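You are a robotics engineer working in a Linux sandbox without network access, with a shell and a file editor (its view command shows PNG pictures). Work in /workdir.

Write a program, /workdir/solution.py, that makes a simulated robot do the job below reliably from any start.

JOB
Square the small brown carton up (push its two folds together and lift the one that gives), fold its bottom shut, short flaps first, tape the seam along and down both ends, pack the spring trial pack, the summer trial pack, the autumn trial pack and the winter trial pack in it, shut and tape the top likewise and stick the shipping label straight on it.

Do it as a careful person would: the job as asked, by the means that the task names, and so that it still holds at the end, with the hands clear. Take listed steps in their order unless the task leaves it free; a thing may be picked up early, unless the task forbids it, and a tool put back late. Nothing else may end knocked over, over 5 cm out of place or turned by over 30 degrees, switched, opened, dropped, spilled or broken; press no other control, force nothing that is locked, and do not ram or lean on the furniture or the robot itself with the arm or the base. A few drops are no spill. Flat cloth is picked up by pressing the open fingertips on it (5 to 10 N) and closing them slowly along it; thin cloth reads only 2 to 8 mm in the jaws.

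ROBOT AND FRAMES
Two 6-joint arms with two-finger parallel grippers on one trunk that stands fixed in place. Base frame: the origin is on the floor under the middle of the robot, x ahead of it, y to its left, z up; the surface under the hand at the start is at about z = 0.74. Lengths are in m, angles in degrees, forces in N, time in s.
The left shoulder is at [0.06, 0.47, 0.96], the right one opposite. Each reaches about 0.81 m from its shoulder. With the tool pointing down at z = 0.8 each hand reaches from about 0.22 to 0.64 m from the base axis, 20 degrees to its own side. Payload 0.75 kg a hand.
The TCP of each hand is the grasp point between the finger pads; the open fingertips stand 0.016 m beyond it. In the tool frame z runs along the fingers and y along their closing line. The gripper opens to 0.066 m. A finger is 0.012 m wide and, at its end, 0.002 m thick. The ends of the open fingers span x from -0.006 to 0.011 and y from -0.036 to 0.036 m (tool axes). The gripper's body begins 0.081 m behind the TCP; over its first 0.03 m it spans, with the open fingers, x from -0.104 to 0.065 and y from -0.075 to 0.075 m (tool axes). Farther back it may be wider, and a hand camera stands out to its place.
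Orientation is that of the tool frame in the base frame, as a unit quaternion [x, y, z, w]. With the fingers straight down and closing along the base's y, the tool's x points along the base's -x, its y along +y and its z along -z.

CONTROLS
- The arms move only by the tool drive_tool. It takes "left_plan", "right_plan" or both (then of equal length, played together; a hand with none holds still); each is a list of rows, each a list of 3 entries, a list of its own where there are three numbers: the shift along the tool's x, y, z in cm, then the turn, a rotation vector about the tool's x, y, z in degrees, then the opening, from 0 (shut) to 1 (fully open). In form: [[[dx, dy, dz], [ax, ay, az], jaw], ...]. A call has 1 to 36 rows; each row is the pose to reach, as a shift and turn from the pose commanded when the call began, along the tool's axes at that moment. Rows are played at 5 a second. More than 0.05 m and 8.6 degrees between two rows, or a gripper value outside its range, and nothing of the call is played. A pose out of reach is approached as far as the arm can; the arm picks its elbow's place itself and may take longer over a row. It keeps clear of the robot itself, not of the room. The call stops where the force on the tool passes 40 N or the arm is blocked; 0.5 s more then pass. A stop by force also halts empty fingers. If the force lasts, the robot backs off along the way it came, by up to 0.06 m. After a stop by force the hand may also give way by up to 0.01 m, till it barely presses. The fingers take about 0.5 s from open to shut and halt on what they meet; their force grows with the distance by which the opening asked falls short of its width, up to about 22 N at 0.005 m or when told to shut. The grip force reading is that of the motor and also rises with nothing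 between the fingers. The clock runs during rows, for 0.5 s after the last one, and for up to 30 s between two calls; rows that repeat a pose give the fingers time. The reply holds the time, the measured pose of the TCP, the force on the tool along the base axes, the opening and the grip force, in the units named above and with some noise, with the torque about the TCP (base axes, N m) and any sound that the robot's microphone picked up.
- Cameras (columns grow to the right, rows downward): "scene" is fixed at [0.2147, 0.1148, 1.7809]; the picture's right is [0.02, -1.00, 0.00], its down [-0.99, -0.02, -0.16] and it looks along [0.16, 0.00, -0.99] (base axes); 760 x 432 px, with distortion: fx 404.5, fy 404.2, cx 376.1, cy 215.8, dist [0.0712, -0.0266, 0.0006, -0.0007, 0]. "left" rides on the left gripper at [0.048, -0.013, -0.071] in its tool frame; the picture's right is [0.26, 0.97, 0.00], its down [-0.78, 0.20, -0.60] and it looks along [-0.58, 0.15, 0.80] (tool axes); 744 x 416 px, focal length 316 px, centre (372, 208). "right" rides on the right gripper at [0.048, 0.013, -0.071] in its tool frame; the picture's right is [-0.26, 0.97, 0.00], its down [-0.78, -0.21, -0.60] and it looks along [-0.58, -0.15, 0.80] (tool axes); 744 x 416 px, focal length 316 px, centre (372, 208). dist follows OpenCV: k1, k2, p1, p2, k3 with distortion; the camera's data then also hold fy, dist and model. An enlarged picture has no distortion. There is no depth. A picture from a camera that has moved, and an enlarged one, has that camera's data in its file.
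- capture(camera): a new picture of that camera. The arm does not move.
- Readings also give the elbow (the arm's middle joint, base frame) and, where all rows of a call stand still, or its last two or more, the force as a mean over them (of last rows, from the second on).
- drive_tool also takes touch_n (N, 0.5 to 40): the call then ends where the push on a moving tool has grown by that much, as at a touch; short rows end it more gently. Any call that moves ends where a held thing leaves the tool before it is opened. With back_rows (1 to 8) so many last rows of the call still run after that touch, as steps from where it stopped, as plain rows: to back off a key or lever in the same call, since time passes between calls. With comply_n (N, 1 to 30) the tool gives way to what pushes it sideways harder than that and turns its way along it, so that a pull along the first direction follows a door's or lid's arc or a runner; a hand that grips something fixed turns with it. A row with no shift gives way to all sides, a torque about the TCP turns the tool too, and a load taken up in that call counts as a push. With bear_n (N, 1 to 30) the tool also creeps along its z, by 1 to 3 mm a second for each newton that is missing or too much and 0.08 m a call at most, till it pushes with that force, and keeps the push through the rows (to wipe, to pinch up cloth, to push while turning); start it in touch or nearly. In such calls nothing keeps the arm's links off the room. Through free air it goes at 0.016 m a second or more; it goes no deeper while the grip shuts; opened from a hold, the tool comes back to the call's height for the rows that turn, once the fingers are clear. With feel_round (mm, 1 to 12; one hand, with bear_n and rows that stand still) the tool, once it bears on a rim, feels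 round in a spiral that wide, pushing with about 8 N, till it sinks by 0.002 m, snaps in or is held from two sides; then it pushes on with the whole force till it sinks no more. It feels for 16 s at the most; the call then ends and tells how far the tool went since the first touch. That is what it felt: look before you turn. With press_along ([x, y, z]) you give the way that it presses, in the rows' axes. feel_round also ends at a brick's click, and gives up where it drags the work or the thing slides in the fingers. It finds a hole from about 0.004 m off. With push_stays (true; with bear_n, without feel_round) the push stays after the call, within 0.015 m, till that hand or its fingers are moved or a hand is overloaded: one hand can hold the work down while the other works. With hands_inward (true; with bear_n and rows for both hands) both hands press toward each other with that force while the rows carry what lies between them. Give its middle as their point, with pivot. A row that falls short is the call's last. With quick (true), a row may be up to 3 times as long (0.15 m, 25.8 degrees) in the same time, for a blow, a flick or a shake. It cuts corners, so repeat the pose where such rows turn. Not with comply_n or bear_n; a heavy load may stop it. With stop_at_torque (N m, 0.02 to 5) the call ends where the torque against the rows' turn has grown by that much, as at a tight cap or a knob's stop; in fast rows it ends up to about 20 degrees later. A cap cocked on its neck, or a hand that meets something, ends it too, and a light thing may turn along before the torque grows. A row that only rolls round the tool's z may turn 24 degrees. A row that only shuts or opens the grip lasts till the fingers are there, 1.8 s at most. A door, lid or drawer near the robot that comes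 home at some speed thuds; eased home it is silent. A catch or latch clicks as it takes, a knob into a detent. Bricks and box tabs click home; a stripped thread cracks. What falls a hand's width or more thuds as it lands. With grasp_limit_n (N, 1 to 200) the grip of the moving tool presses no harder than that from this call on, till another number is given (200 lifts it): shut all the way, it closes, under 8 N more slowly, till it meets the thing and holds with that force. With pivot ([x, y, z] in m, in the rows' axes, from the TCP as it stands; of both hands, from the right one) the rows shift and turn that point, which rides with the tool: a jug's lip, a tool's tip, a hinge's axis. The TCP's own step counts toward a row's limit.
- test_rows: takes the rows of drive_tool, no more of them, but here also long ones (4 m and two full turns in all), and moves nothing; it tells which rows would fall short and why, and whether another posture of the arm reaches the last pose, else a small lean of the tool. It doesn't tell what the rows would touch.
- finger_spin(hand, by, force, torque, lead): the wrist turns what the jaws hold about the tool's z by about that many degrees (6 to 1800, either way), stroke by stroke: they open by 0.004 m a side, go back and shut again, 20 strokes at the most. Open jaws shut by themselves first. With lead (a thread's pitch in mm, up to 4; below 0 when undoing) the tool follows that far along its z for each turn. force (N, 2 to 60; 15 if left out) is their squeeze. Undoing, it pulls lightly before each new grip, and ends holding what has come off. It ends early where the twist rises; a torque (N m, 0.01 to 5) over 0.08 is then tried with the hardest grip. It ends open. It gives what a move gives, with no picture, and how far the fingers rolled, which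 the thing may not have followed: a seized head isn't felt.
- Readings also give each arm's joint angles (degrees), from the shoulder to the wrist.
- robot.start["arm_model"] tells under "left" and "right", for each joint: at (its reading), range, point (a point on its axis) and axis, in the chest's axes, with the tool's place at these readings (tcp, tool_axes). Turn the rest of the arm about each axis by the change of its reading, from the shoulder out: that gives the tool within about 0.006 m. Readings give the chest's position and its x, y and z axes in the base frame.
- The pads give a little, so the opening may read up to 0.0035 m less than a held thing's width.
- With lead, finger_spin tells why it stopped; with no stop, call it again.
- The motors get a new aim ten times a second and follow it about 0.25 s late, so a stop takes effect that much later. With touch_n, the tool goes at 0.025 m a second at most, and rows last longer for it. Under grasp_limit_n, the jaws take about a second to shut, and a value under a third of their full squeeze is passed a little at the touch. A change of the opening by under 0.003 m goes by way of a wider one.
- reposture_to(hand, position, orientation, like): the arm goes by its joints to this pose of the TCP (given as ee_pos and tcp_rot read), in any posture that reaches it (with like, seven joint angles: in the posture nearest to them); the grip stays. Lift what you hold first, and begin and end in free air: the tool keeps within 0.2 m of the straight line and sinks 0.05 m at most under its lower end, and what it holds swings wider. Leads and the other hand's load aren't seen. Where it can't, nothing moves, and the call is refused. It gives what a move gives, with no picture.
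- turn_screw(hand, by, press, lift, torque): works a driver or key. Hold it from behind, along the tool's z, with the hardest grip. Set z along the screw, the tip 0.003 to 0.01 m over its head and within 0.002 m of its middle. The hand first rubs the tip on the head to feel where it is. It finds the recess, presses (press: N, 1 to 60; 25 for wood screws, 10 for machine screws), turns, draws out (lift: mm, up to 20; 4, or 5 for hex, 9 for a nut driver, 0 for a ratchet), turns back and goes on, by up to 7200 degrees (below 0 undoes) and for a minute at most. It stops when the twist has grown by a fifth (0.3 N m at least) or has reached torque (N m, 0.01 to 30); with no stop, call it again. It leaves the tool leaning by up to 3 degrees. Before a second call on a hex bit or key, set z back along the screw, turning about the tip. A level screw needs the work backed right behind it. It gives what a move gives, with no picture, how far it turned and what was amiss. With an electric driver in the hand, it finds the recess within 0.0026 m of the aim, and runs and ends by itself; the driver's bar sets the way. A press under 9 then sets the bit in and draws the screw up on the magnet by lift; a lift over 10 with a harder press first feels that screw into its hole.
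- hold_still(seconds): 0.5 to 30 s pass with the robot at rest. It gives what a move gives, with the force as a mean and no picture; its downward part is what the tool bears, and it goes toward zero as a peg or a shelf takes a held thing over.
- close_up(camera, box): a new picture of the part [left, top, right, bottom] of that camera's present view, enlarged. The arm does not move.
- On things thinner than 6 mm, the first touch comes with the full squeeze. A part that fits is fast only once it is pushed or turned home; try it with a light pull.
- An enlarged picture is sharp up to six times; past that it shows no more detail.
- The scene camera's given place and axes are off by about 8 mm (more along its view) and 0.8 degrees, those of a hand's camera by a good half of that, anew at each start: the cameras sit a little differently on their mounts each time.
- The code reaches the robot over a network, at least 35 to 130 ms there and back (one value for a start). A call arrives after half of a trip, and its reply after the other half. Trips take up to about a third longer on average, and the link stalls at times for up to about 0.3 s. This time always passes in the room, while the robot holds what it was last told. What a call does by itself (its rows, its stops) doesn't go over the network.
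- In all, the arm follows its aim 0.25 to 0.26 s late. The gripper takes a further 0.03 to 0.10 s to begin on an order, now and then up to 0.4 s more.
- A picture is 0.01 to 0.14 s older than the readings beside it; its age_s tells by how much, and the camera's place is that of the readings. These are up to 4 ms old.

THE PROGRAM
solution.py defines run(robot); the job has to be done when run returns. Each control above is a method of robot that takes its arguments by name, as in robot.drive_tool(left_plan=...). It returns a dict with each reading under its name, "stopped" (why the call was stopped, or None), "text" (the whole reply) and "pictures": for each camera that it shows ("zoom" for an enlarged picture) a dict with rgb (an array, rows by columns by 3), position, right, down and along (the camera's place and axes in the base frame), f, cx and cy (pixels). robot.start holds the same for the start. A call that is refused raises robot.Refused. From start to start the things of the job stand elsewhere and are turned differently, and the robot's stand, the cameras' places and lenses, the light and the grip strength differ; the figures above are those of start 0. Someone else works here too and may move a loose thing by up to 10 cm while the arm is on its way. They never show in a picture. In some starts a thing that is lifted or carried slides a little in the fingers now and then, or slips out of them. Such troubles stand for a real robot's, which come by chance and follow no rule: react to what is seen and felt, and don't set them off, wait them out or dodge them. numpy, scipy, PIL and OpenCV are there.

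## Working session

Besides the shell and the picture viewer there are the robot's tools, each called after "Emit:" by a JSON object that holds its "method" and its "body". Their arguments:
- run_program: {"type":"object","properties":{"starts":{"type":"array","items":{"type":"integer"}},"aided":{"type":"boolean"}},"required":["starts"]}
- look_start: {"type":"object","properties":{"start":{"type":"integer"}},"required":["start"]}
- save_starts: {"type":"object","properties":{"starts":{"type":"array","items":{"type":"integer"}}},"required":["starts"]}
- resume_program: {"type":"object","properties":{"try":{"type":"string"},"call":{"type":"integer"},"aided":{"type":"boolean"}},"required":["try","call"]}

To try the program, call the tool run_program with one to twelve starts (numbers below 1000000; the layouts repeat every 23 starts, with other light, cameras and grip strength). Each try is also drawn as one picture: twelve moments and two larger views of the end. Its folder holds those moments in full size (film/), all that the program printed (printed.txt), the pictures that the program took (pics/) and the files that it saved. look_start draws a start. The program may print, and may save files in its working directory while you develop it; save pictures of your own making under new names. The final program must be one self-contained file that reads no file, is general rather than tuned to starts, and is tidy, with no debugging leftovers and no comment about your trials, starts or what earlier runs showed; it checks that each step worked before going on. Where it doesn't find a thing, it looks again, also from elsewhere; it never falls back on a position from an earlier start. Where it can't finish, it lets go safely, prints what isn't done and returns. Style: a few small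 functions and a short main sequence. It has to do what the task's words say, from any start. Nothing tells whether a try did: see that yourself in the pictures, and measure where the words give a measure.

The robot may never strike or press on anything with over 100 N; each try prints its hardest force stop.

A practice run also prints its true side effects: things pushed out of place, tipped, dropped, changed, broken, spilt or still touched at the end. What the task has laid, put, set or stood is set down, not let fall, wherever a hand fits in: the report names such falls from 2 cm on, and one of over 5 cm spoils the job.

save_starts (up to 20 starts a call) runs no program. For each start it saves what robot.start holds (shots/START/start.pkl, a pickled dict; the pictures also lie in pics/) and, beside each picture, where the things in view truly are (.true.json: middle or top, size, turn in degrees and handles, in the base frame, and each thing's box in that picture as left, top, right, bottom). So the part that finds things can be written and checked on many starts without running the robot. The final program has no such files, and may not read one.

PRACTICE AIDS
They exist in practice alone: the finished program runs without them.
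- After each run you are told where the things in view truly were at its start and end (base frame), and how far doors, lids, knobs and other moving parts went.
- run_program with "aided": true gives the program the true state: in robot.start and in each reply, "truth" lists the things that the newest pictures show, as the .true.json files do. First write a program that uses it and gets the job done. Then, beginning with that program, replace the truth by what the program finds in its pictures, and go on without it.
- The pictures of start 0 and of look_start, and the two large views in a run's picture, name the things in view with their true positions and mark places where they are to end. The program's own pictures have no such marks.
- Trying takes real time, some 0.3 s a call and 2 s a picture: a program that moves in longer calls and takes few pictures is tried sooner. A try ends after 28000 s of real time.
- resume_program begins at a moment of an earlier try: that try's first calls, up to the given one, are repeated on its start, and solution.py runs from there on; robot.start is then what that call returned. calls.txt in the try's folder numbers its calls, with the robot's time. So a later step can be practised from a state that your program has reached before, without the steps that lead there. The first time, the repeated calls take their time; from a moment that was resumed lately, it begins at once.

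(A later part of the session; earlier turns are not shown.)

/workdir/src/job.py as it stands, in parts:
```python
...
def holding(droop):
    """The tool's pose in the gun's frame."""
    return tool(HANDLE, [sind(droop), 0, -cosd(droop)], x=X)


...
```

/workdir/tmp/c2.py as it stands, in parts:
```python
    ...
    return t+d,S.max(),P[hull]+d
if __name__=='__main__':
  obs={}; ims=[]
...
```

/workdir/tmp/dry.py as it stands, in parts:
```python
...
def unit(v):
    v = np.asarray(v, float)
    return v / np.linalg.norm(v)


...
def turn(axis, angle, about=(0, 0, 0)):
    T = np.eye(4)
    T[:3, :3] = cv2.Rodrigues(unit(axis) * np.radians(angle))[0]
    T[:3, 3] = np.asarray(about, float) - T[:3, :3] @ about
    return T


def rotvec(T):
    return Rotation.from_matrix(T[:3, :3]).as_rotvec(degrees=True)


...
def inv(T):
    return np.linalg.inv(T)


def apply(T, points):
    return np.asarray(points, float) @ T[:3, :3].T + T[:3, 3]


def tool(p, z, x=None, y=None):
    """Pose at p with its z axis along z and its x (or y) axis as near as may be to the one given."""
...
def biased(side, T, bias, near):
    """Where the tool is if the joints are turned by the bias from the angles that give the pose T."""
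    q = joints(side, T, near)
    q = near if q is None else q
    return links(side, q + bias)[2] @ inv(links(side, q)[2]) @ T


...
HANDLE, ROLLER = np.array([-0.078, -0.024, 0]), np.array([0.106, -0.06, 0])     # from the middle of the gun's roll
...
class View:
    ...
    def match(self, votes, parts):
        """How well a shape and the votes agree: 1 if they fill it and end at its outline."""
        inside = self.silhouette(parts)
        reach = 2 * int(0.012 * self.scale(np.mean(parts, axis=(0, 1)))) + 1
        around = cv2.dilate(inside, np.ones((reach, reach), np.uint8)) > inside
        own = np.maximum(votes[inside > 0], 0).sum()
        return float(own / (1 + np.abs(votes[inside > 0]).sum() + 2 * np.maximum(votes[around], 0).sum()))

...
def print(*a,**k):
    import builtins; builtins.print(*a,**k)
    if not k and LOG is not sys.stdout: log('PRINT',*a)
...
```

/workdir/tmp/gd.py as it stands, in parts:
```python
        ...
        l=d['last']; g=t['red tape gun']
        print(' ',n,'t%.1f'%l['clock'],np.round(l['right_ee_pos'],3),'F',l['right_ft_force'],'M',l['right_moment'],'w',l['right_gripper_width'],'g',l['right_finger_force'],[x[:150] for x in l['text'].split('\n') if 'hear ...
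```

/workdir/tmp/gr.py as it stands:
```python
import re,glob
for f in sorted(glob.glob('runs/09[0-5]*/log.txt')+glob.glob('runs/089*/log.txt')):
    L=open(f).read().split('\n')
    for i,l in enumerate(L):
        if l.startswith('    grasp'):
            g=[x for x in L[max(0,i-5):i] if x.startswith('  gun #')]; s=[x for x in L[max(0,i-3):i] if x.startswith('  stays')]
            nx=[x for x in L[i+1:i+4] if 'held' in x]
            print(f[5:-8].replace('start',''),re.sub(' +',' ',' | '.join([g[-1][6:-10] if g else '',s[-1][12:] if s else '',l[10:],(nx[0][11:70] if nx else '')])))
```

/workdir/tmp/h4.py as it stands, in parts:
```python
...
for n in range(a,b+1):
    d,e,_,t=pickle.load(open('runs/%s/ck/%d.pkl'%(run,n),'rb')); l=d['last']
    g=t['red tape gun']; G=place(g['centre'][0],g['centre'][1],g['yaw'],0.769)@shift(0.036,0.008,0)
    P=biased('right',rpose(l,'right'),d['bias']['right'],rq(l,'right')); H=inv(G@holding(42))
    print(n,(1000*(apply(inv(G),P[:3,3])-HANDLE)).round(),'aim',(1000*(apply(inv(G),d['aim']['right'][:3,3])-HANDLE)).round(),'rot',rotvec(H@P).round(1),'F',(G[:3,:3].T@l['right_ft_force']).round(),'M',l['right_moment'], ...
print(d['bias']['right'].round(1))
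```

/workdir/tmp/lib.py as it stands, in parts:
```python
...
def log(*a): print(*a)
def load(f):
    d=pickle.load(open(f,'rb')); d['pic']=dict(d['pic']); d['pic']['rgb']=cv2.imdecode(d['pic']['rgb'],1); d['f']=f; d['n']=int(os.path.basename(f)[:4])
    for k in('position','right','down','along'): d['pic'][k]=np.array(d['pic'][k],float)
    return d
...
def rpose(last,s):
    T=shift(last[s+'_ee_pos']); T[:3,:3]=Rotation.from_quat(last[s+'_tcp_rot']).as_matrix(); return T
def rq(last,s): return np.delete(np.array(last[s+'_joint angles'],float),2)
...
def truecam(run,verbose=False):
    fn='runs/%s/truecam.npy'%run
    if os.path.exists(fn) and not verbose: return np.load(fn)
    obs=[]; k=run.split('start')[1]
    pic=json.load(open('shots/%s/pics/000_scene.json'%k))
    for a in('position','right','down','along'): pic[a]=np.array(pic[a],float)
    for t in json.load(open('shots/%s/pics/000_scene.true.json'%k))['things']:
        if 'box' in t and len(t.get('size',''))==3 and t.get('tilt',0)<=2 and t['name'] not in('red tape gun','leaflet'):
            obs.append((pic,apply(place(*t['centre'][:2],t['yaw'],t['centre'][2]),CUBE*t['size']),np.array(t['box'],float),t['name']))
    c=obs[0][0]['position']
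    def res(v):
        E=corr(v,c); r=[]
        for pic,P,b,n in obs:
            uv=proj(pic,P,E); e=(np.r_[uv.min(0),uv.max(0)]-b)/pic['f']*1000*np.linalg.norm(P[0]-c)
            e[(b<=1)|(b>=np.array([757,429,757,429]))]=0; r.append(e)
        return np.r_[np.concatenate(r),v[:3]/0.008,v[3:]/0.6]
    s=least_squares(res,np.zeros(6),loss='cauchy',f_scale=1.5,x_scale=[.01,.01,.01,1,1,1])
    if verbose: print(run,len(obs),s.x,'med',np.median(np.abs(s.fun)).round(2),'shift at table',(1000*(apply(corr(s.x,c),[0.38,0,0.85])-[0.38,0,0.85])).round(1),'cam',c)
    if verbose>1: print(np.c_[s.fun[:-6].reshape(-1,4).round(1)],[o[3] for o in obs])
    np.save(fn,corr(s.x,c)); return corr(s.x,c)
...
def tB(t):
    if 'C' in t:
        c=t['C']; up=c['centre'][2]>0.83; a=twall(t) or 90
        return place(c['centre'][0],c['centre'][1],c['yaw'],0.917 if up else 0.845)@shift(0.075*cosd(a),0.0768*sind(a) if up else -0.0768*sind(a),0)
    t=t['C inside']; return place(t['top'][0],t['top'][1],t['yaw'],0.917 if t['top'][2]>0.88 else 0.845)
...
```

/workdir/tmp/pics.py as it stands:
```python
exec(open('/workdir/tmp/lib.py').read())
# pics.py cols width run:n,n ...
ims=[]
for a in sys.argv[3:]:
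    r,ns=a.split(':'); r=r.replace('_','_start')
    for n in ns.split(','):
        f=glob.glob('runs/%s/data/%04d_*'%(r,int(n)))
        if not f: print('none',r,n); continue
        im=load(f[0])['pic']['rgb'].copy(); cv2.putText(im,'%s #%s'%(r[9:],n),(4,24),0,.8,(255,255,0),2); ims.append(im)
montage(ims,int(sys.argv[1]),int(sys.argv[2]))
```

```bash
cd /workdir; sed -i 's/09\[0-5\]/09[0-9]/' tmp/gr.py; python3 tmp/gr.py | cut -c1-190
```

```text
089_1 #237 0.623 -0.473 24 err (-5 -7 1.0) | [ 0.0035 -0.0018 -0.8895] | [-0.0077 -0.0015 -0.001 ] 0.0218 | 
089_1 #327 0.628 -0.470 25 err (-4 -7 0.7) | [ 0.0031 -0. -0.351 ] | [-0.0091 -0.0015 -0.0006] 0.0219 | 
089_1 #427 0.640 -0.463 26 err (-4 -6 0.6) | [ 0.0017 -0.001 -0.4099] | [-0.0089 -0.0012 -0.002 ] 0.022 | 
089_10 #294 0.461 -0.405 22 err (-3 -2 0.1) | [ 0.0049 0.0013 -0.4002] | [-0.0081 -0.0019 -0.002 ] 0.0217 | e_tool: stopped in row 8 (right hand): the held thing left 
089_10 #334 0.449 -0.446 35 err (-4 2 0.7) | [ 0.0031 -0.0041 -0.8712] | [-0.0012 -0.0034 -0.0009] 0.0221 | e_tool: stopped in row 11 (right hand): the held thing left
090_1 #49 0.623 -0.474 24 err (-5 -7 0.8) | | #58 handle [-29. -1. -29.] droop 41.5 side -10.7 w 0.0220 z 0.769 | 
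090_1 #76 0.625 -0.474 24 err (-5 -8 0.4) | | #83 handle [-33. -0. -30.] droop 42.3 side -11.3 w 0.0218 z 0.769 | 
090_1 #110 0.625 -0.473 26 err (-4 -7 0.7) | | #117 handle [-33. 0. -29.] droop 42.1 side -11.5 w 0.0220 z 0.769 | 
090_1 #135 0.625 -0.473 26 err (-4 -7 0.2) | | #142 handle [-34. 1. -29.] droop 42.2 side -11.2 w 0.0217 z 0.769 | 
090_10 #51 0.456 -0.402 24 err (-3 -1 0.6) | | #58 handle [-31. -1. -32.] droop 41.4 side -9.3 w 0.0217 z 0.769 | 
090_10 #78 0.453 -0.396 24 err (-3 0 1.1) | | #85 handle [-33. -2. -31.] droop 41.5 side -8.9 w 0.0216 z 0.769 | 
090_10 #114 0.456 -0.392 25 err (-3 -0 0.7) | | #121 handle [-32. -2. -31.] droop 41.9 side -8.2 w 0.0219 z 0.769 | 
090_10 #141 0.454 -0.388 25 err (-5 -1 0.9) | | #147 handle [-33. -1. -27.] droop 41.4 side -9.3 w 0.0216 z 0.769 | 
090_11 #51 0.440 -0.489 17 err (-10 -2 0.8) | | #58 handle [-27. -4. -27.] droop 41.8 side -8.9 w 0.0220 z 0.769 | 
090_11 #78 0.438 -0.485 18 err (-10 -3 0.7) | | #85 handle [-27. -5. -27.] droop 41.8 side -8.2 w 0.0218 z 0.769 | 
090_11 #114 0.438 -0.479 20 err (-10 -3 0.5) | | #121 handle [-25. -4. -25.] droop 41.7 side -8.4 w 0.0222 z 0.769 | 
090_11 #141 0.443 -0.476 21 err (-9 -4 0.5) | | #148 handle [-27. -3. -28.] droop 41.8 side -8.9 w 0.0216 z 0.769 | 
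090_4 #51 0.525 -0.441 -11 err (-4 -4 1.8) | | #58 handle [-40. 3. -35.] droop 42.3 side -10.1 w 0.0217 z 0.769 | 
090_4 #78 0.517 -0.470 -26 err (-3 -4 1.9) | | #85 handle [-39. 4. -33.] droop 41.9 side -11.9 w 0.0220 z 0.769 | 
090_4 #103 0.471 -0.481 -30 err (-3 -6 0.7) | | #110 handle [-41. 3. -38.] droop 42.1 side -9.3 w 0.0218 z 0.769 | 
090_4 #130 0.450 -0.508 -46 err (-3 -6 1.0) | | #137 handle [-41. 6. -36.] droop 42.1 side -12.1 w 0.0221 z 0.769 | 
091_1 #237 0.623 -0.473 24 err (-5 -7 1.0) | [ 0.0034 -0.0016 -0.8696] | [-0.0069 -0.0017 0.0011] 0.0218 | 
092_1 #303 0.623 -0.473 24 err (-5 -7 1.0) | [ 0.0036 -0.0028 -0.9152] | [-0.0065 -0.0017 0.0009] 0.0217 | 
093_1 #304 0.623 -0.473 24 err (-5 -7 1.0) | [ 0.0034 -0.0011 -0.6202] | [-0.0071 -0.0013 0.0011] 0.0219 | 
094_1 #216 0.624 -0.474 24 err (-4 -7 0.8) | [ 0.0023 -0.0017 -0.4169] | [-0.0103 -0.0032 -0.0035] 0.0218 | e_tool: stopped in row 8 (right hand): the held thing left 
094_16 #216 0.482 -0.503 10 err (0 0 1.2) | [-0.0023 -0.0009 0.8198] | [-0.0033 -0.0008 -0.0025] 0.0217 | 10. 1. -16.] [0.3 6.7 0.3]
094_21 #219 0.478 -0.421 10 err (-6 4 0.8) | [0.0023 0.0096 0.2969] | [-0.0089 0.0038 -0.0035] 0.0221 | 4. -2. -17.] [0.7 7.6 0.2]
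095_232 #239 0.454 -0.459 11 err (6 3 1.2) | [0.0002 0.0081 2.7349] | [ 0.0064 0.001 -0.0006] 0.022 | #252 moved [0. 2. 6.] [-0. -0.8 0.5] err [ 4. 2. -1.] m0
095_232 #313 0.450 -0.452 15 err (6 3 1.4) | [0.0008 0.0076 2.5311] | [ 0.008 0.0011 -0.0004] 0.0219 | #326 moved [ 1. 6. 10.] [-0. -2.5 1.7] err [ 5. 1. -4.]
095_232 #568 0.455 -0.451 15 err (5 3 1.0) | [0.0012 0.008 2.534 ] | [0.0075 0.0003 0.0002] 0.0219 | #580 moved [1. 5. 8.] [-0. -1.8 1.7] err [ 5. -0. -3.] m0
095_234 #235 0.531 -0.436 -12 err (2 2 1.5) | [0.0029 0.0066 1.5093] | [-0.0049 0.0065 -0.0008] 0.0217 | #251 moved [-0. -2. 4.] [ 0. -0. -0.6] err [ 2. -2. 6.]
095_235 #247 0.500 -0.458 15 err (3 4 1.4) | [0.004 0.0041 0.4916] | [0.0051 0.0018 0.0008] 0.0215 | #258 moved [2. 9. 6.] [-0. -1.7 2.9] err [ 7. 1. -6.] m0
095_235 #504 0.501 -0.457 16 err (2 5 1.9) | [ 0.004 0.0042 -0.0169] | [0.0035 0.0019 0.0004] 0.0215 | #517 moved [ 1. 6. -8.] [0.1 3.2 1.9] err [ 6. -1. -1.] m0
095_236 #250 0.500 -0.426 -1 err (3 -2 0.5) | [-0.0047 0.0076 0.7948] | [ 0.0009 -0.0014 0. ] 0.0217 | #263 moved [ -1. 4. -22.] [0.1 8. 1.3] err [-3. -2. 4.]
095_236 #324 0.488 -0.393 20 err (1 -0 0.9) | [-0.0004 0.0067 0.6562] | [ 0.0018 -0.0015 0.0002] 0.0219 | #337 moved [ -1. 6. -21.] [0.1 7.9 1.9] err [-0. -2. 2.]
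095_237 #235 0.437 -0.463 11 err (-11 -2 0.9) | [0.0047 0.0055 0.4519] | [-0.009 -0.0007 -0.0001] 0.0216 | #247 moved [ 0. 5. 14.] [-0.1 -4.2 1.4] err [ 5. -3. -1.]
095_237 #509 0.440 -0.462 11 err (-11 -3 0.4) | [0.0043 0.0063 0.7491] | [-0.0094 0.0005 0.0006] 0.0217 | #523 moved [ 1. 6. 14.] [-0.1 -3.8 1.7] err [ 7. 1. -2.]
095_237 #632 0.445 -0.461 12 err (-10 -2 0.9) | [0.004 0.0061 0.6593] | [-0.01 -0.0008 0.0002] 0.0217 | #644 moved [1. 3. 2.] [-0. -0.1 1. ] err [ 6. -2. -1.] m0
095_237 #755 0.448 -0.459 12 err (-10 -2 0.4) | [0.0038 0.0053 0.4676] | [-0.0092 -0.0008 0.0007] 0.0217 | e_tool: stopped in row 8 (right hand): the held thing left 
095_239 #262 0.550 -0.436 9 err (-5 4 1.1) | [ 0.0038 -0.001 0.1899] | [-0.002 -0.0006 0.0011] 0.0218 | #274 moved [ -7. 1. -34.] [ 0. 16.1 0.2] err [ 3. -6. 
095_241 #237 0.442 -0.495 16 err (-9 -7 0.3) | [ 0.0058 0.001 -0.269 ] | [-0.0088 -0.0039 0.0002] 0.0216 | #249 moved [ -1. 7. -29.] [0.2 9.4 2.2] err [ 5. -1. -3.]
095_241 #335 0.449 -0.488 17 err (-8 -8 0.4) | [ 0.0061 0.0012 -0.337 ] | [-0.0087 -0.0029 0.0011] 0.0219 | #347 moved [ -1. 8. -31.] [0.2 9.7 2.5] err [ 6. 1. -4.]
095_241 #589 0.452 -0.487 18 err (-8 -8 0.1) | [ 0.0058 0.0006 -0.4233] | [-0.009 -0.004 0.0004] 0.0217 | #601 moved [ -1. 7. -28.] [0.2 9.3 2.2] err [ 5. -2. -3.]
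095_241 #655 0.451 -0.487 19 err (-8 -7 0.9) | [ 0.0065 0.0008 -0.2129] | [-0.0092 -0.0033 0.0007] 0.0217 | #667 moved [ -1. 6. -29.] [0.2 9.3 2. ] err [ 4. -2. -2.]
095_241 #720 0.454 -0.487 19 err (-8 -8 0.2) | [ 0.0054 0.0005 -0.359 ] | [-0.0094 -0.0035 0.0007] 0.0216 | e_tool: stopped in row 17 (right hand): the held thing left
095_247 #255 0.501 -0.454 11 err (3 8 1.1) | [ 0.0026 -0.0047 0.2985] | [ 0.0044 -0.0011 0. ] 0.0218 | #267 moved [1. 4. 4.] [-0. -0.4 1.3] err [ 3. -1. 1.] m0
095_252 #263 0.586 -0.483 16 err (11 -3 0.8) | [0.007 0.0057 1.1 ] | [ 0.0117 -0.0049 0.0009] 0.0216 | 
096_230 #245 0.514 -0.414 9 err (-10 1 0.4) | [ 0.0046 -0.0049 0.0859] | [-0.0078 0.001 -0.0005] 0.0217 | #259 moved [1. 9. 4.] [-0. -2.1 2.7] err [ 11. -3. -14.]
096_230 #577 0.505 -0.393 23 err (-10 1 -0.4) | [ 0.0041 -0.006 0.1864] | [-0.0099 0.0015 -0.001 ] 0.0219 | #589 moved [ 0. 2. -2.] [0. 0.3 0.6] err [ 5. -3. -10.]
096_231 #254 0.623 -0.477 23 err (-5 -11 0.1) | [0.0027 0.0135 0.5149] | [-0.009 -0.0023 0.0005] 0.0219 | #266 moved [ 1. 6. -0.] [0. 2.3 1.9] err [1. 2. 3.] m0.84
096_231 #590 0.627 -0.477 23 err (-7 -11 0.3) | [0.0047 0.013 0.2976] | [-0.0102 -0.0016 -0.0001] 0.0219 | #602 moved [ -1. 4. -22.] [0.1 8.5 1.3] err [ 2. -1. 5.]
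096_233 #267 0.477 -0.459 30 err (-6 -4 1.6) | [0.0131 0.0108 0.0721] | [-0.0063 -0.0015 -0.0001] 0.0215 | #279 moved [0. 1. 2.] [0. 1.8 0.4] err [ 0. -2. 8.] m0.85
096_233 #426 0.478 -0.456 31 err (-5 -4 1.9) | [ 0.0121 0.0104 -0.0868] | [-0.0057 -0.0015 0.001 ] 0.0218 | e_tool: stopped in row 2 (right hand): the held thing left 
096_233 #457 0.475 -0.472 32 err (-5 -5 1.5) | [0.012 0.0111 0.1955] | [-0.0064 -0.0007 0.0005] 0.0217 | #469 moved [0. 2. 4.] [0. 0.9 0.5] err [-0. -1. 7.] m0.85
096_233 #771 0.476 -0.469 34 err (-5 -4 1.6) | [0.0115 0.0108 0.3731] | [-0.0057 -0.0008 0.0001] 0.0215 | #783 moved [0. 2. 6.] [0. 1.2 0.6] err [3. 1. 7.] m0.82 0.
096_236 #272 0.499 -0.425 -1 err (2 -0 0.9) | [-0.0023 0.0063 0.4589] | [ 0.0059 -0.0016 0.0009] 0.0218 | #286 moved [ -0. 10. -22.] [0.2 7.8 3. ] err [ 5. -3. -3.]
096_236 #583 0.490 -0.396 20 err (1 0 0.9) | [-0.0007 0.0066 0.4347] | [ 0.0022 -0.0028 0.0005] 0.0219 | #595 moved [ -1. 5. -19.] [0.1 7.8 1.6] err [4. 2. 4.] m0
096_239 #266 0.550 -0.435 9 err (-6 5 1.3) | [ 0.0032 -0.0022 0.1683] | [-0.0031 0.0005 0.0007] 0.0216 | #281 moved [ -8. 0. -34.] [ 0. 16.7 0. ] err [ 3. -1. 
096_239 #399 0.545 -0.404 22 err (-6 6 1.4) | [ 0.0019 -0.0042 -0.1008] | [-0.0035 0.0004 -0.0006] 0.0217 | #413 moved [ -7. -0. -31.] [-0. 15.7 -0. ] err [2. 3. 5.]
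096_239 #529 0.546 -0.400 23 err (-6 7 2.2) | [ 0.0025 -0.0043 -0.0783] | [-0.0012 -0. 0.0017] 0.0218 | #541 moved [ -4. 1. -20.] [ 0. 12.5 0.3] err [3. 9. 1.]
096_246 #244 0.478 -0.500 10 err (-2 3 1.0) | [ 0.005 -0.0025 0.5169] | [-0.0012 -0.0007 -0.0002] 0.022 | #256 moved [-0. 4. -2.] [0.1 5.5 1.4] err [ 4. 6. -2.] m0
096_252 #245 0.586 -0.483 16 err (10 -3 0.6) | [0.0076 0.0064 1.6593] | [ 0.0097 -0.0047 0.0013] 0.0217 | #257 moved [ 1. 6. 11.] [-0. -2.8 1.9] err [ 7. -2. -2.]
```

```bash
cd /workdir; python3 tmp/pics.py 2 700 096_238:234 096_244:245 096_243:288 096_230:247; grep -l "slipped out" runs/0[6-9]*/log.txt | wc -l; grep -A6 "tape gun has slipped" runs/0[6-9]*/log.txt | cut -c1-200 | grep -v "box #" | head -60
```

```text
12
runs/078_start11/log.txt:PRINT tape seam: the tape gun has slipped out of the fingers
runs/078_start11/log.txt-  #193 drive_tool:  | heard: thud
runs/078_start11/log.txt:GAVE UP taping the bottom the tape gun has slipped out of the fingers
--
runs/089_start10/log.txt:PRINT tape seam: the tape gun has slipped out of the fingers
runs/089_start10/log.txt-    pressed #325 0.376 -0.117 -42 [90, 90, 90, 90] [-2  6 16] [ 0 -3 17] 
--
runs/089_start10/log.txt:PRINT tape seam: the tape gun has slipped out of the fingers
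runs/089_start10/log.txt:GAVE UP taping the bottom the tape gun has slipped out of the fingers
--
runs/094_start1/log.txt:CRASH Slipped('the tape gun has slipped out of the fingers') play:332 < <genexpr>:293 < move:293 < go:296 < take_gun:1462 < x3:1835 < <lambda>:1852 < guarded:1824
--
runs/095_start237/log.txt:PRINT tape seam: the tape gun has slipped out of the fingers
runs/095_start237/log.txt:GAVE UP taping the top the tape gun has slipped out of the fingers
--
runs/095_start241/log.txt:PRINT tape seam: the tape gun has slipped out of the fingers
runs/095_start241/log.txt:GAVE UP taping the top the tape gun has slipped out of the fingers
--
runs/096_start233/log.txt:PRINT tape seam: the tape gun has slipped out of the fingers
runs/096_start233/log.txt-    pressed #448 0.379 -0.149 -41 [90, 90, 90, 90] [-5  4 20] [ 3 -1 16] 
runs/096_start233/log.txt-   astride -2 8
runs/096_start233/log.txt-  gun #457 0.475 -0.472 32 err (-5 -5 1.5) m0.98 2.6s
```

View /workdir/tmp/a.png

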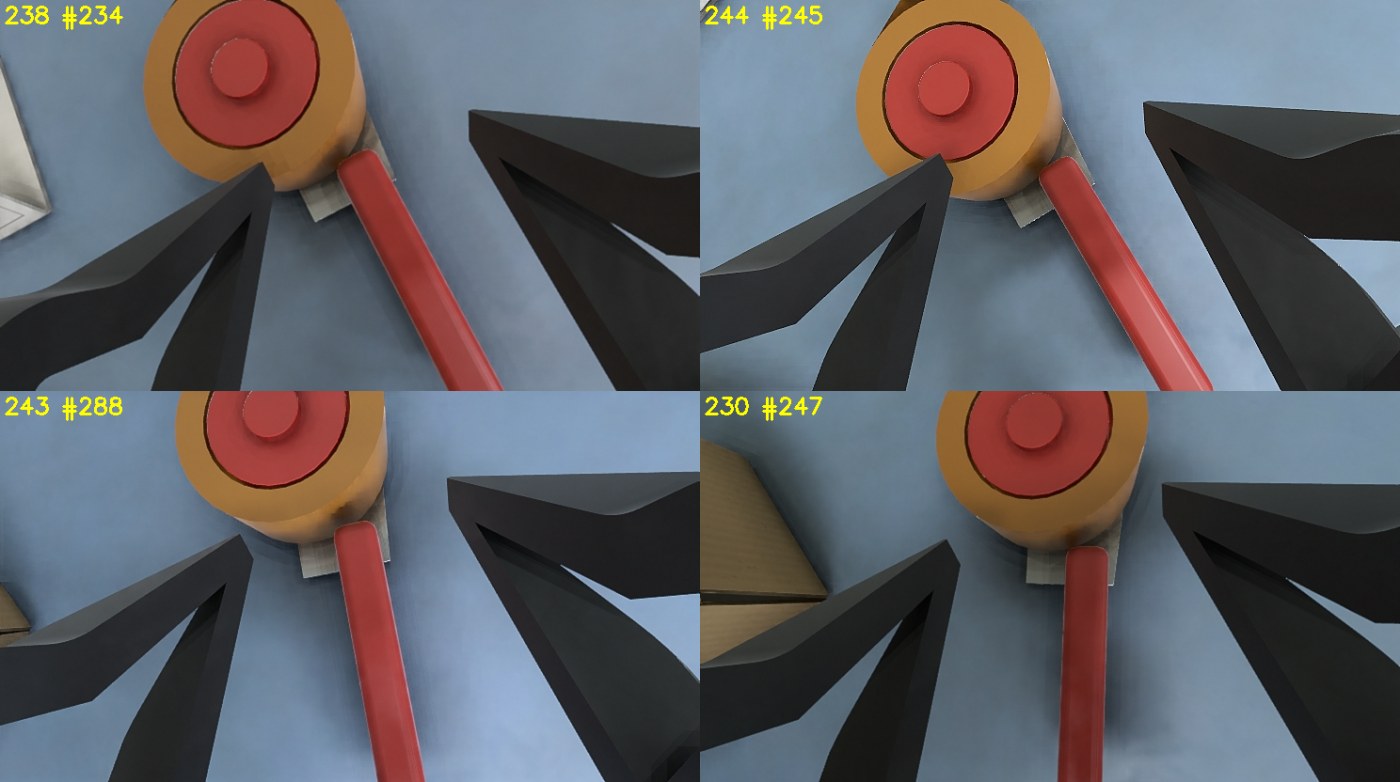

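```bash
cd /workdir; awk '/^== 8/,/^== 9/' runs/096_start239/log.txt | cut -c1-260 | grep -v "box #" | awk 'NR<66 || NR>150'; cat tmp/d2.py
```

```text
== 8 taping the bottom call 238 t 412.4
    pressed #256 0.376 -0.133 -42 [90, 90, 90, 90] [-3  0 18] [ 4  2 16] 
   astride 12 7
  gun #266 0.550 -0.435 9 err (-6 5 1.3) m0.98 1.8s
  stays 0.92 [ 0.0032 -0.0022  0.1683]
    grasp [-0.0031  0.0005  0.0007] 0.0216
  held_gun #281 moved [ -8.   0. -34.] [ 0.  16.7  0. ] err [ 3. -1.  5.] m0.72 0.5s
   #283 read [156 -4 -22] true [151 -4 -25] phi 30 F [-6 -6 -6] 
   #285 read [139 -8 -70] true [135 -8 -73] phi 32 F [ 8  8 -5] 
   #287 read [141 -1 -55] true [136 0 -58] phi 31 F [-3 -2 -6] 
   #289 want [125 0 -56] err [1 4 4] read [115 -4 -53] true [126 -5 -70] phi 23 F [17  7 -4] 
   #291 want [125 0 -49] err [1 3 3] read [115 -3 -45] true [126 -1 -61] phi 22 F [ 9 -1 -7] 
   #293 want [125 0 -42] err [ 2 0 -3] read [115 0 -31] true [126 1 -48] phi 21 F [ 6 -5 -7] RIP 1
   #295 want [125 0 -36] err [ 1 0 -3] read [115 0 -25] true [127 2 -41] phi 21 F [ 5 -6 -7] 
   #297 want [125 0 -29] err [ 1 -1 -4] read [115 1 -18] true [127 4 -34] phi 21 F [ 3 -7 -8] RIP 2
   #299 want [125 0 -22] err [ 2 -1 -1] read [115 1 -14] true [127 3 -30] phi 21 F [ 4 -6 -8] 
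   #301 want [125 0 -16] err [ 2 -1 -1] read [115 1 -7] true [126 2 -22] phi 21 F [ 3 -8 -7] 
   #303 want [125 0 -9] err [ 2 -1 -1] read [115 1 0] true [126 2 -16] phi 21 F [ 3 -6 -9] RIP 3
   #305 want [125 0 -2] err [ 2 -1 -1] read [115 1 6] true [125 2 -9] phi 21 F [ 4 -8 -8] 
   #307 read [139 1 38] true [139 4 30] phi 21 F [-6 -7 -8] RIP 4
   #309 read [98 2 25] true [101 2 19] phi -10 F [ 2  8 -2] 
   #311 want [100 0 14] err [-1 -2 -6] read [102 2 17] true [100 3 14] phi -10 F [ 1  4 11] 
   #313 want [90 0 14] err [-8 0 -3] read [98 0 15] true [95 2 14] phi -10 F [3 6 8] 
   #315 want [80 0 14] err [-3 1 -2] read [84 -1 14] true [83 2 14] phi -10 F [2 5 7] RIP 5
   #317 want [71 0 14] err [ 0 0 -1] read [70 0 14] true [71 1 14] phi -11 F [2 4 8] RIP 6
   #319 want [61 0 14] err [-2 1 0] read [63 -1 14] true [61 1 14] phi -11 F [1 5 7] 
   #321 want [51 0 14] err [0 1 0] read [51 -1 14] true [50 0 14] phi -11 F [1 2 6] RIP 7
   #323 want [41 0 14] err [1 1 0] read [41 -1 14] true [38 1 14] phi -10 F [1 2 4] 
   #325 want [32 0 14] err [2 1 0] read [30 -1 14] true [28 0 14] phi -10 F [1 1 2] RIP 8
   #327 want [22 0 14] err [1 1 0] read [21 -1 14] true [19 0 14] phi -10 F [ 1 -1  0] 
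   #329 want [12 0 14] err [2 1 0] read [10 -1 14] true [ 8 0 14] phi -10 F [ 1 -2 -1] RIP 9
    half #338 0.374 -0.134 -43 [90, 90, 90, 90] [ 4 -3 16] [-1 -1  0] roller [ 0.005 -0.002  0.015] phi -10 read [ 0.007 -0.001  0.013]
   #340 want [ 4 0 14] err [3 2 0] read [ 1 -2 14] true [-1 -2 15] phi -10 F [ 0 -5 -4] 
   #342 want [-6 0 14] err [0 2 0] read [-7 -1 13] true [-9 -1 15] phi -10 F [ 1 -6 -4] 
   #344 want [-16 0 14] err [0 0 0] read [-17 0 13] true [-20 -2 15] phi -10 F [ 1 -5 -4] 
   #346 want [-27 0 14] err [-1 0 0] read [-26 0 14] true [-28 -2 15] phi -11 F [ 1 -5 -4] 
   #348 want [-37 0 14] err [-1 0 0] read [-36 0 14] true [-37 -2 15] phi -11 F [ 1 -5 -4] 
   #350 want [-47 0 14] err [ 0 -1 0] read [-47 1 13] true [-50 0 15] phi -10 F [ 1 -5 -5] 
   #352 want [-57 0 14] err [0 0 0] read [-58 0 14] true [-59 0 14] phi -11 F [ 2 -5 -2] 
  #353 drive_tool:  | heard: snap, rip
   #354 want [-67 0 14] err [-1 -1 0] read [-66 1 13] true [-68 0 14] phi -11 F [ 2 -5 -2] RIP 10
   #356 want [-78 0 14] err [0 0 0] read [-77 0 13] true [-80 -1 14] phi -11 F [ 2 -5 -3] RIP 11
   #358 want [-88 0 14] err [1 0 0] read [-89 0 14] true [-91 -1 14] phi -11 F [ 2 -5 -4] 
   #360 want [-98 0 14] err [0 0 0] read [-98 0 13] true [-99 -2 14] phi -11 F [ 2 -5 -3] RIP 12
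   #362 read [-116 -1 36] true [-118 -3 38] phi -30 F [ 5 -7 -7] 
  LIMIT right -99.0 [0.186  0.074  1.0939] [ 89.  38.  34. -51. 102.  17.]
  #363 drive_tool:  | right hand out of reach, approached as far as the arm can: row 8 (row 8: the arm is stretched; short by 0.006 m and 1.0 degrees)
  LIMIT right -99.0 [0.1926 0.0687 1.1005] [ 91.  52.  15. -56. 109.  10.]
  LIMIT right -99.0 [0.1853 0.0752 1.0948] [ 91.  52.  15. -56. 109.  10.]
  #364 drive_tool:  | right hand out of reach, approached as far as the arm can: row 1 (row 1: the arm is stretched; short by 0.013 m and 4.0 degrees)
  LIMIT right -99.0 [0.2301 0.0343 1.1641] [ 91.  53.  14. -57. 110.  10.]
  #367 drive_tool:  | right hand out of reach, approached as far as the arm can: row 4 (row 4: the arm is stretched; short by 0.01 m and 2.0 degrees)
   #368 read [-133 2 49] true [-134 -1 51] phi -39 F [-2  3 -7] 
  #369 drive_tool:  | heard: snap
   #370 read [ 6 4 82] true [ 3 5 83] phi -14 F [-1  6 -1] 
   #372 read [175 3 73] true [174 6 74] phi 2 F [-3 -7 -9] 
PRINT tape seam: a pose is out of reach
    pressed #390 0.378 -0.135 -43 [90, 90, 90, 90] [-4  4 18] [ 1  0 15] 
   astride -3 7
  gun #399 0.545 -0.404 22 err (-6 6 1.4) m0.97 1.8s
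  stays 0.92 [ 0.0019 -0.0042 -0.1008]
    grasp [-0.0035  0.0004 -0.0006] 0.0217
  held_gun #413 moved [ -7.  -0. -31.] [-0.  15.7 -0. ] err [2. 3. 5.] m0.71 0.4s
   #415 read [155 -7 -21] true [151 -12 -23] phi 31 F [-6 -5 -6] 
   #417 read [141 -9 -69] true [138 -13 -72] phi 32 F [ 7  8 -4] 
exec(open('/workdir/tmp/lib.py').read())
class R: pass
W=[('show',.17,.05,10),('r0',.155,-.02,30),('r1',.141,-.054,30),('r2',.11,0,30),('r3',.135,.035,20),('t0',.1,.028,-10),('t1',-.1,.0135,-10),('l0',-.112,.028,-30),('l1',-.143,.012,-62),('l2',-.11,-.056,-62),('l3',-.16,.04,-50),('b0',-.1,.05,-30),('b1',.1,.05,-5),('b2',.16,.045,10)]
def ev(x,y,h,z,sw):
    gun=Roller(R(),place(x,y,h,z)); gun.held=gun.held@turn(Y,sw,HANDLE); o=[]
    for n,u,w,p in W:
        T=gun.pose([u,0,w+0.014],p); d=np.linalg.norm(T[:3,3]-HAND*T[:3,2]-shoulder('right')); q=joints('right',T,EASY)
        o.append((1000*(0.604-d),margin(q),q))
    return o
print(' '*26,*['%6s'%w[0] for w in W])
for z in (0.917,0.845):
  for x,y,h in ((0.38,-0.113,-42),(0.38,-0.113,-35),(0.43,-0.113,-42),(0.38,-0.14,-42),(0.38,-0.14,-48),(0.43,-0.14,-48),(0.36,-0.14,-48)):
    for sw in (-4,10,16):
        print('%.3f %.2f %.3f %d sw%3d'%(z,x,y,h,sw),*['%3d/%2d'%(a,max(b,-9)) for a,b,_ in ev(x,y,h,z,sw)])
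```

```bash
cd /workdir; cat > tmp/g2.py <<'EOF'
exec(open('/workdir/tmp/lib.py').read())
def gtrue(t,P):
    c=np.array(t['centre']); d=unit(np.array(t['handles'][0])-c); R=tool([-0.036,-0.008,0],[-0.0943,-0.0167,0],y=Y)
    y0=(P@inv(holding(45)))[:3,1]; A=tool(c,d,y=y0); best=None
    for a in np.arange(-40,40,0.25):
        G=A@turn(Z,a)@inv(R); e=abs(np.degrees(np.arccos(G[2,2]))-t['tilt'])+0.001*abs(a)
        if best is None or e<best[0]: best=(e,G,a)
    return best[1],best[2]
if __name__=='__main__':
  run,a,b=sys.argv[1].replace('_','_start'),int(sys.argv[2]),int(sys.argv[3])
  L={int(l.split()[0][1:]):l for l in open('runs/%s/log.txt'%run) if re.match(r'   #\d+ (want|read)',l)}
  for n in range(a,b+1):
    if n not in L: continue
    d,e,_,T=pickle.load(open('runs/%s/ck/%d.pkl'%(run,n),'rb')); l=d['last']; t=T['red tape gun']
    B=tB(load(glob.glob('runs/%s/data/%04d_*'%(run,n))[0])['now'])
    P=biased('right',rpose(l,'right'),d['bias']['right'],rq(l,'right')); G,a=gtrue(t,P); Gb=inv(B)@G
    rel=rotvec(inv(P)@G@holding(45))
    print(n,'roller',(1000*apply(Gb,ROLLER)).round().astype(int),'axis',np.degrees(Gb[[0,2],2]).round().astype(int),'tilt',t['tilt'],'rel(tool)',rel.round().astype(int),'w%.1f'%(1000*l['right_gripper_width']),'gf',l['right_finger_force'],L[n][L[n].index('F ['):].strip())
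EOF
python3 tmp/g2.py 096_246 258 372; python3 - <<'EOF'
import pickle
d,e,_,T=pickle.load(open('/workdir/runs/096_start246/ck/270.pkl','rb')); print(T['red tape gun'])
EOF
```

```text
258 roller [151  -7 -20] axis [0 7] tilt 83 rel(tool) [1 0 1] w21.9 gf 32.5 F [-6 -6 -6]
260 roller [139 -14 -66] axis [3 7] tilt 83 rel(tool) [-1  1 -1] w21.9 gf 33.2 F [ 6  7 -4]
262 roller [138  -8 -56] axis [3 7] tilt 83 rel(tool) [ 0  1 -1] w21.9 gf 32.9 F [-2 -1 -6]
264 roller [125  -8 -67] axis [8 6] tilt 84 rel(tool) [ 4  1 -6] w23.3 gf 33.0 F [13  6 -5]
266 roller [127 -11 -64] axis [11  6] tilt 84 rel(tool) [ 3  2 -9] w23.9 gf 33.2 F [ 8  2 -8]
268 roller [128 -13 -48] axis [12  7] tilt 83 rel(tool) [  4   3 -10] w24.0 gf 32.8 F [ 7  1 -7]
270 roller [127 -12 -38] axis [12  7] tilt 83 rel(tool) [  4   3 -10] w24.4 gf 32.8 F [ 7  2 -8]
272 roller [128 -18 -28] axis [14  8] tilt 82 rel(tool) [  3   5 -11] w24.5 gf 33.2 F [ 7  0 -7]
274 roller [128 -17 -21] axis [13  8] tilt 82 rel(tool) [  4   4 -11] w24.3 gf 33.2 F [ 7  0 -8]
276 roller [126 -16 -13] axis [14  8] tilt 82 rel(tool) [  4   5 -11] w24.3 gf 32.8 F [ 7  1 -8]
278 roller [126 -16  -5] axis [14  8] tilt 82 rel(tool) [  3   5 -11] w24.3 gf 32.6 F [ 6 -1 -8]
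280 roller [116 -19  10] axis [13 10] tilt 80 rel(tool) [  3   6 -10] w24.2 gf 33.1 F [ 7  1 -4]
282 roller [131 -13  24] axis [5 9] tilt 81 rel(tool) [-2  3 -2] w21.8 gf 33.0 F [ 3  4 -4]
284 roller [92 -5 25] axis [-3 10] tilt 80 rel(tool) [0 1 0] w21.8 gf 32.9 F [ 1  7 -1]
286 roller [91 -9 15] axis [-1 10] tilt 80 rel(tool) [-1  2 -1] w21.8 gf 33.1 F [1 5 8] RIP 1
288 roller [93 -8 14] axis [-3 10] tilt 80 rel(tool) [1 2 0] w21.8 gf 32.9 F [3 5 8]
290 roller [80 -6 14] axis [-3 10] tilt 80 rel(tool) [0 2 0] w21.8 gf 33.0 F [2 4 6] RIP 2
292 roller [67 -7 14] axis [-1 10] tilt 80 rel(tool) [-1  2 -1] w21.8 gf 33.1 F [1 5 6] RIP 3
294 roller [57 -7 14] axis [-3 10] tilt 80 rel(tool) [1 2 0] w21.8 gf 32.5 F [1 4 7]
296 roller [44 -6 14] axis [-1 10] tilt 80 rel(tool) [-1  2 -1] w21.8 gf 33.0 F [1 4 6] RIP 4
298 roller [38 -5 15] axis [-3 10] tilt 80 rel(tool) [1 2 0] w21.8 gf 33.6 F [2 4 6]
300 roller [28 -7 15] axis [-2 10] tilt 80 rel(tool) [ 0  2 -1] w21.8 gf 32.9 F [1 4 5] RIP 5
302 roller [19 -7 15] axis [-2 10] tilt 80 rel(tool) [ 0  1 -1] w21.8 gf 33.0 F [1 4 7]
304 roller [ 6 -6 15] axis [-2 10] tilt 80 rel(tool) [ 0  2 -1] w21.8 gf 33.0 F [0 1 3] RIP 6
313 roller [-2 -8 15] axis [-2 10] tilt 80 rel(tool) [-1  2 -1] w21.8 gf 33.4 F [1 0 2]
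315 roller [-11  -8  15] axis [-3 10] tilt 80 rel(tool) [1 2 0] w21.8 gf 33.1 F [ 2 -3  1] RIP 7
317 roller [-23  -7  15] axis [-3 10] tilt 80 rel(tool) [1 1 0] w21.8 gf 32.9 F [ 1 -4 -1] RIP 8
319 roller [-32  -8  15] axis [-3 10] tilt 80 rel(tool) [0 2 1] w21.8 gf 32.6 F [ 2 -4  0]
321 roller [-43  -5  15] axis [-3 10] tilt 80 rel(tool) [0 2 1] w21.8 gf 33.7 F [ 3 -4  0] RIP 9
323 roller [-54  -6  15] axis [-3 10] tilt 80 rel(tool) [0 2 1] w21.8 gf 32.9 F [ 1 -4  0]
325 roller [-60  -7  14] axis [-3 10] tilt 80 rel(tool) [1 2 0] w21.8 gf 32.6 F [ 3 -4  1] RIP 10
327 roller [-73  -6  14] axis [-3 10] tilt 80 rel(tool) [1 2 0] w21.8 gf 33.1 F [ 3 -4  1]
329 roller [-81  -6  14] axis [-3 10] tilt 80 rel(tool) [1 2 0] w21.8 gf 32.6 F [ 3 -3  1] RIP 11
331 roller [-92  -6  14] axis [-2 10] tilt 80 rel(tool) [ 0  2 -1] w21.8 gf 33.1 F [ 2 -4  1]
333 roller [-105   -6   15] axis [-1 10] tilt 80 rel(tool) [-1  2 -1] w21.8 gf 33.0 F [ 3 -4  1] RIP 12
335 roller [-123   -6   33] axis [-5  8] tilt 82 rel(tool) [0 1 0] w21.8 gf 33.2 F [ 4 -6 -8]
337 roller [-152   -5   18] axis [-7  6] tilt 84 rel(tool) [0 2 0] w21.8 gf 33.1 F [ 8 -7 -6]
339 roller [-147   -5   -1] axis [-8  5] tilt 85 rel(tool) [0 2 0] w21.8 gf 33.4 F [ 6 -5 -4]
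341 roller [-146   -6   -6] axis [-8  5] tilt 85 rel(tool) [0 2 0] w21.8 gf 33.2 F [-3  2 -2]
344 roller [-130  -17  -28] axis [-20   5] tilt 85 rel(tool) [-3  9  9] w24.1 gf 33.0 F [-14   8  -4] RIP 13
346 roller [-130  -17  -24] axis [-21   4] tilt 86 rel(tool) [-2  9 10] w23.9 gf 33.3 F [-9  3 -6]
348 roller [-129  -20  -19] axis [-21   4] tilt 86 rel(tool) [-2 10 10] w24.1 gf 32.7 F [-8  5 -6]
350 roller [-129  -20  -18] axis [-21   4] tilt 86 rel(tool) [-2 10 10] w24.1 gf 32.7 F [-13   8  -5]
352 roller [-131  -29  -22] axis [-23   5] tilt 85 rel(tool) [-3 12 11] w24.5 gf 32.7 F [-13   7  -4]
354 roller [-130  -30  -23] axis [-23   5] tilt 85 rel(tool) [-3 12 11] w24.5 gf 33.2 F [-10   5  -3]
356 roller [-131  -29  -30] axis [-23   5] tilt 85 rel(tool) [-3 12 11] w24.5 gf 33.1 F [-5  1 -2]
358 roller [-132  -31  -29] axis [-24   5] tilt 85 rel(tool) [-2 14 11] w24.5 gf 33.1 F [-10   3   4]
360 roller [-131  -35  -48] axis [-24   5] tilt 85 rel(tool) [-2 14 10] w24.4 gf 32.4 F [-8  1  0]
363 roller [-165   -7  -40] axis [-6  7] tilt 83 rel(tool) [-5  2  1] w22.5 gf 32.9 F [ 6 -6 -5]
365 roller [-172   -7   15] axis [-4 10] tilt 80 rel(tool) [-6  2  1] w22.5 gf 33.6 F [-1  1 -7]
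369 roller [-173   -6   34] axis [-4 10] tilt 80 rel(tool) [-5  2  1] w22.5 gf 33.3 F [-2  2 -6]
371 roller [-19  -7  57] axis [-1 10] tilt 80 rel(tool) [-5  1  1] w22.3 gf 32.9 F [-2  7  0]
{'name': 'red tape gun', 'centre': [0.555, -0.266, 0.992], 'size': [0.307, 0.125, 0.058], 'yaw': 170.0, 'tilt': 83, 'foot_top_z': [0.824, 1.16], 'handles': [[0.576, -0.265, 1.084]]}
```

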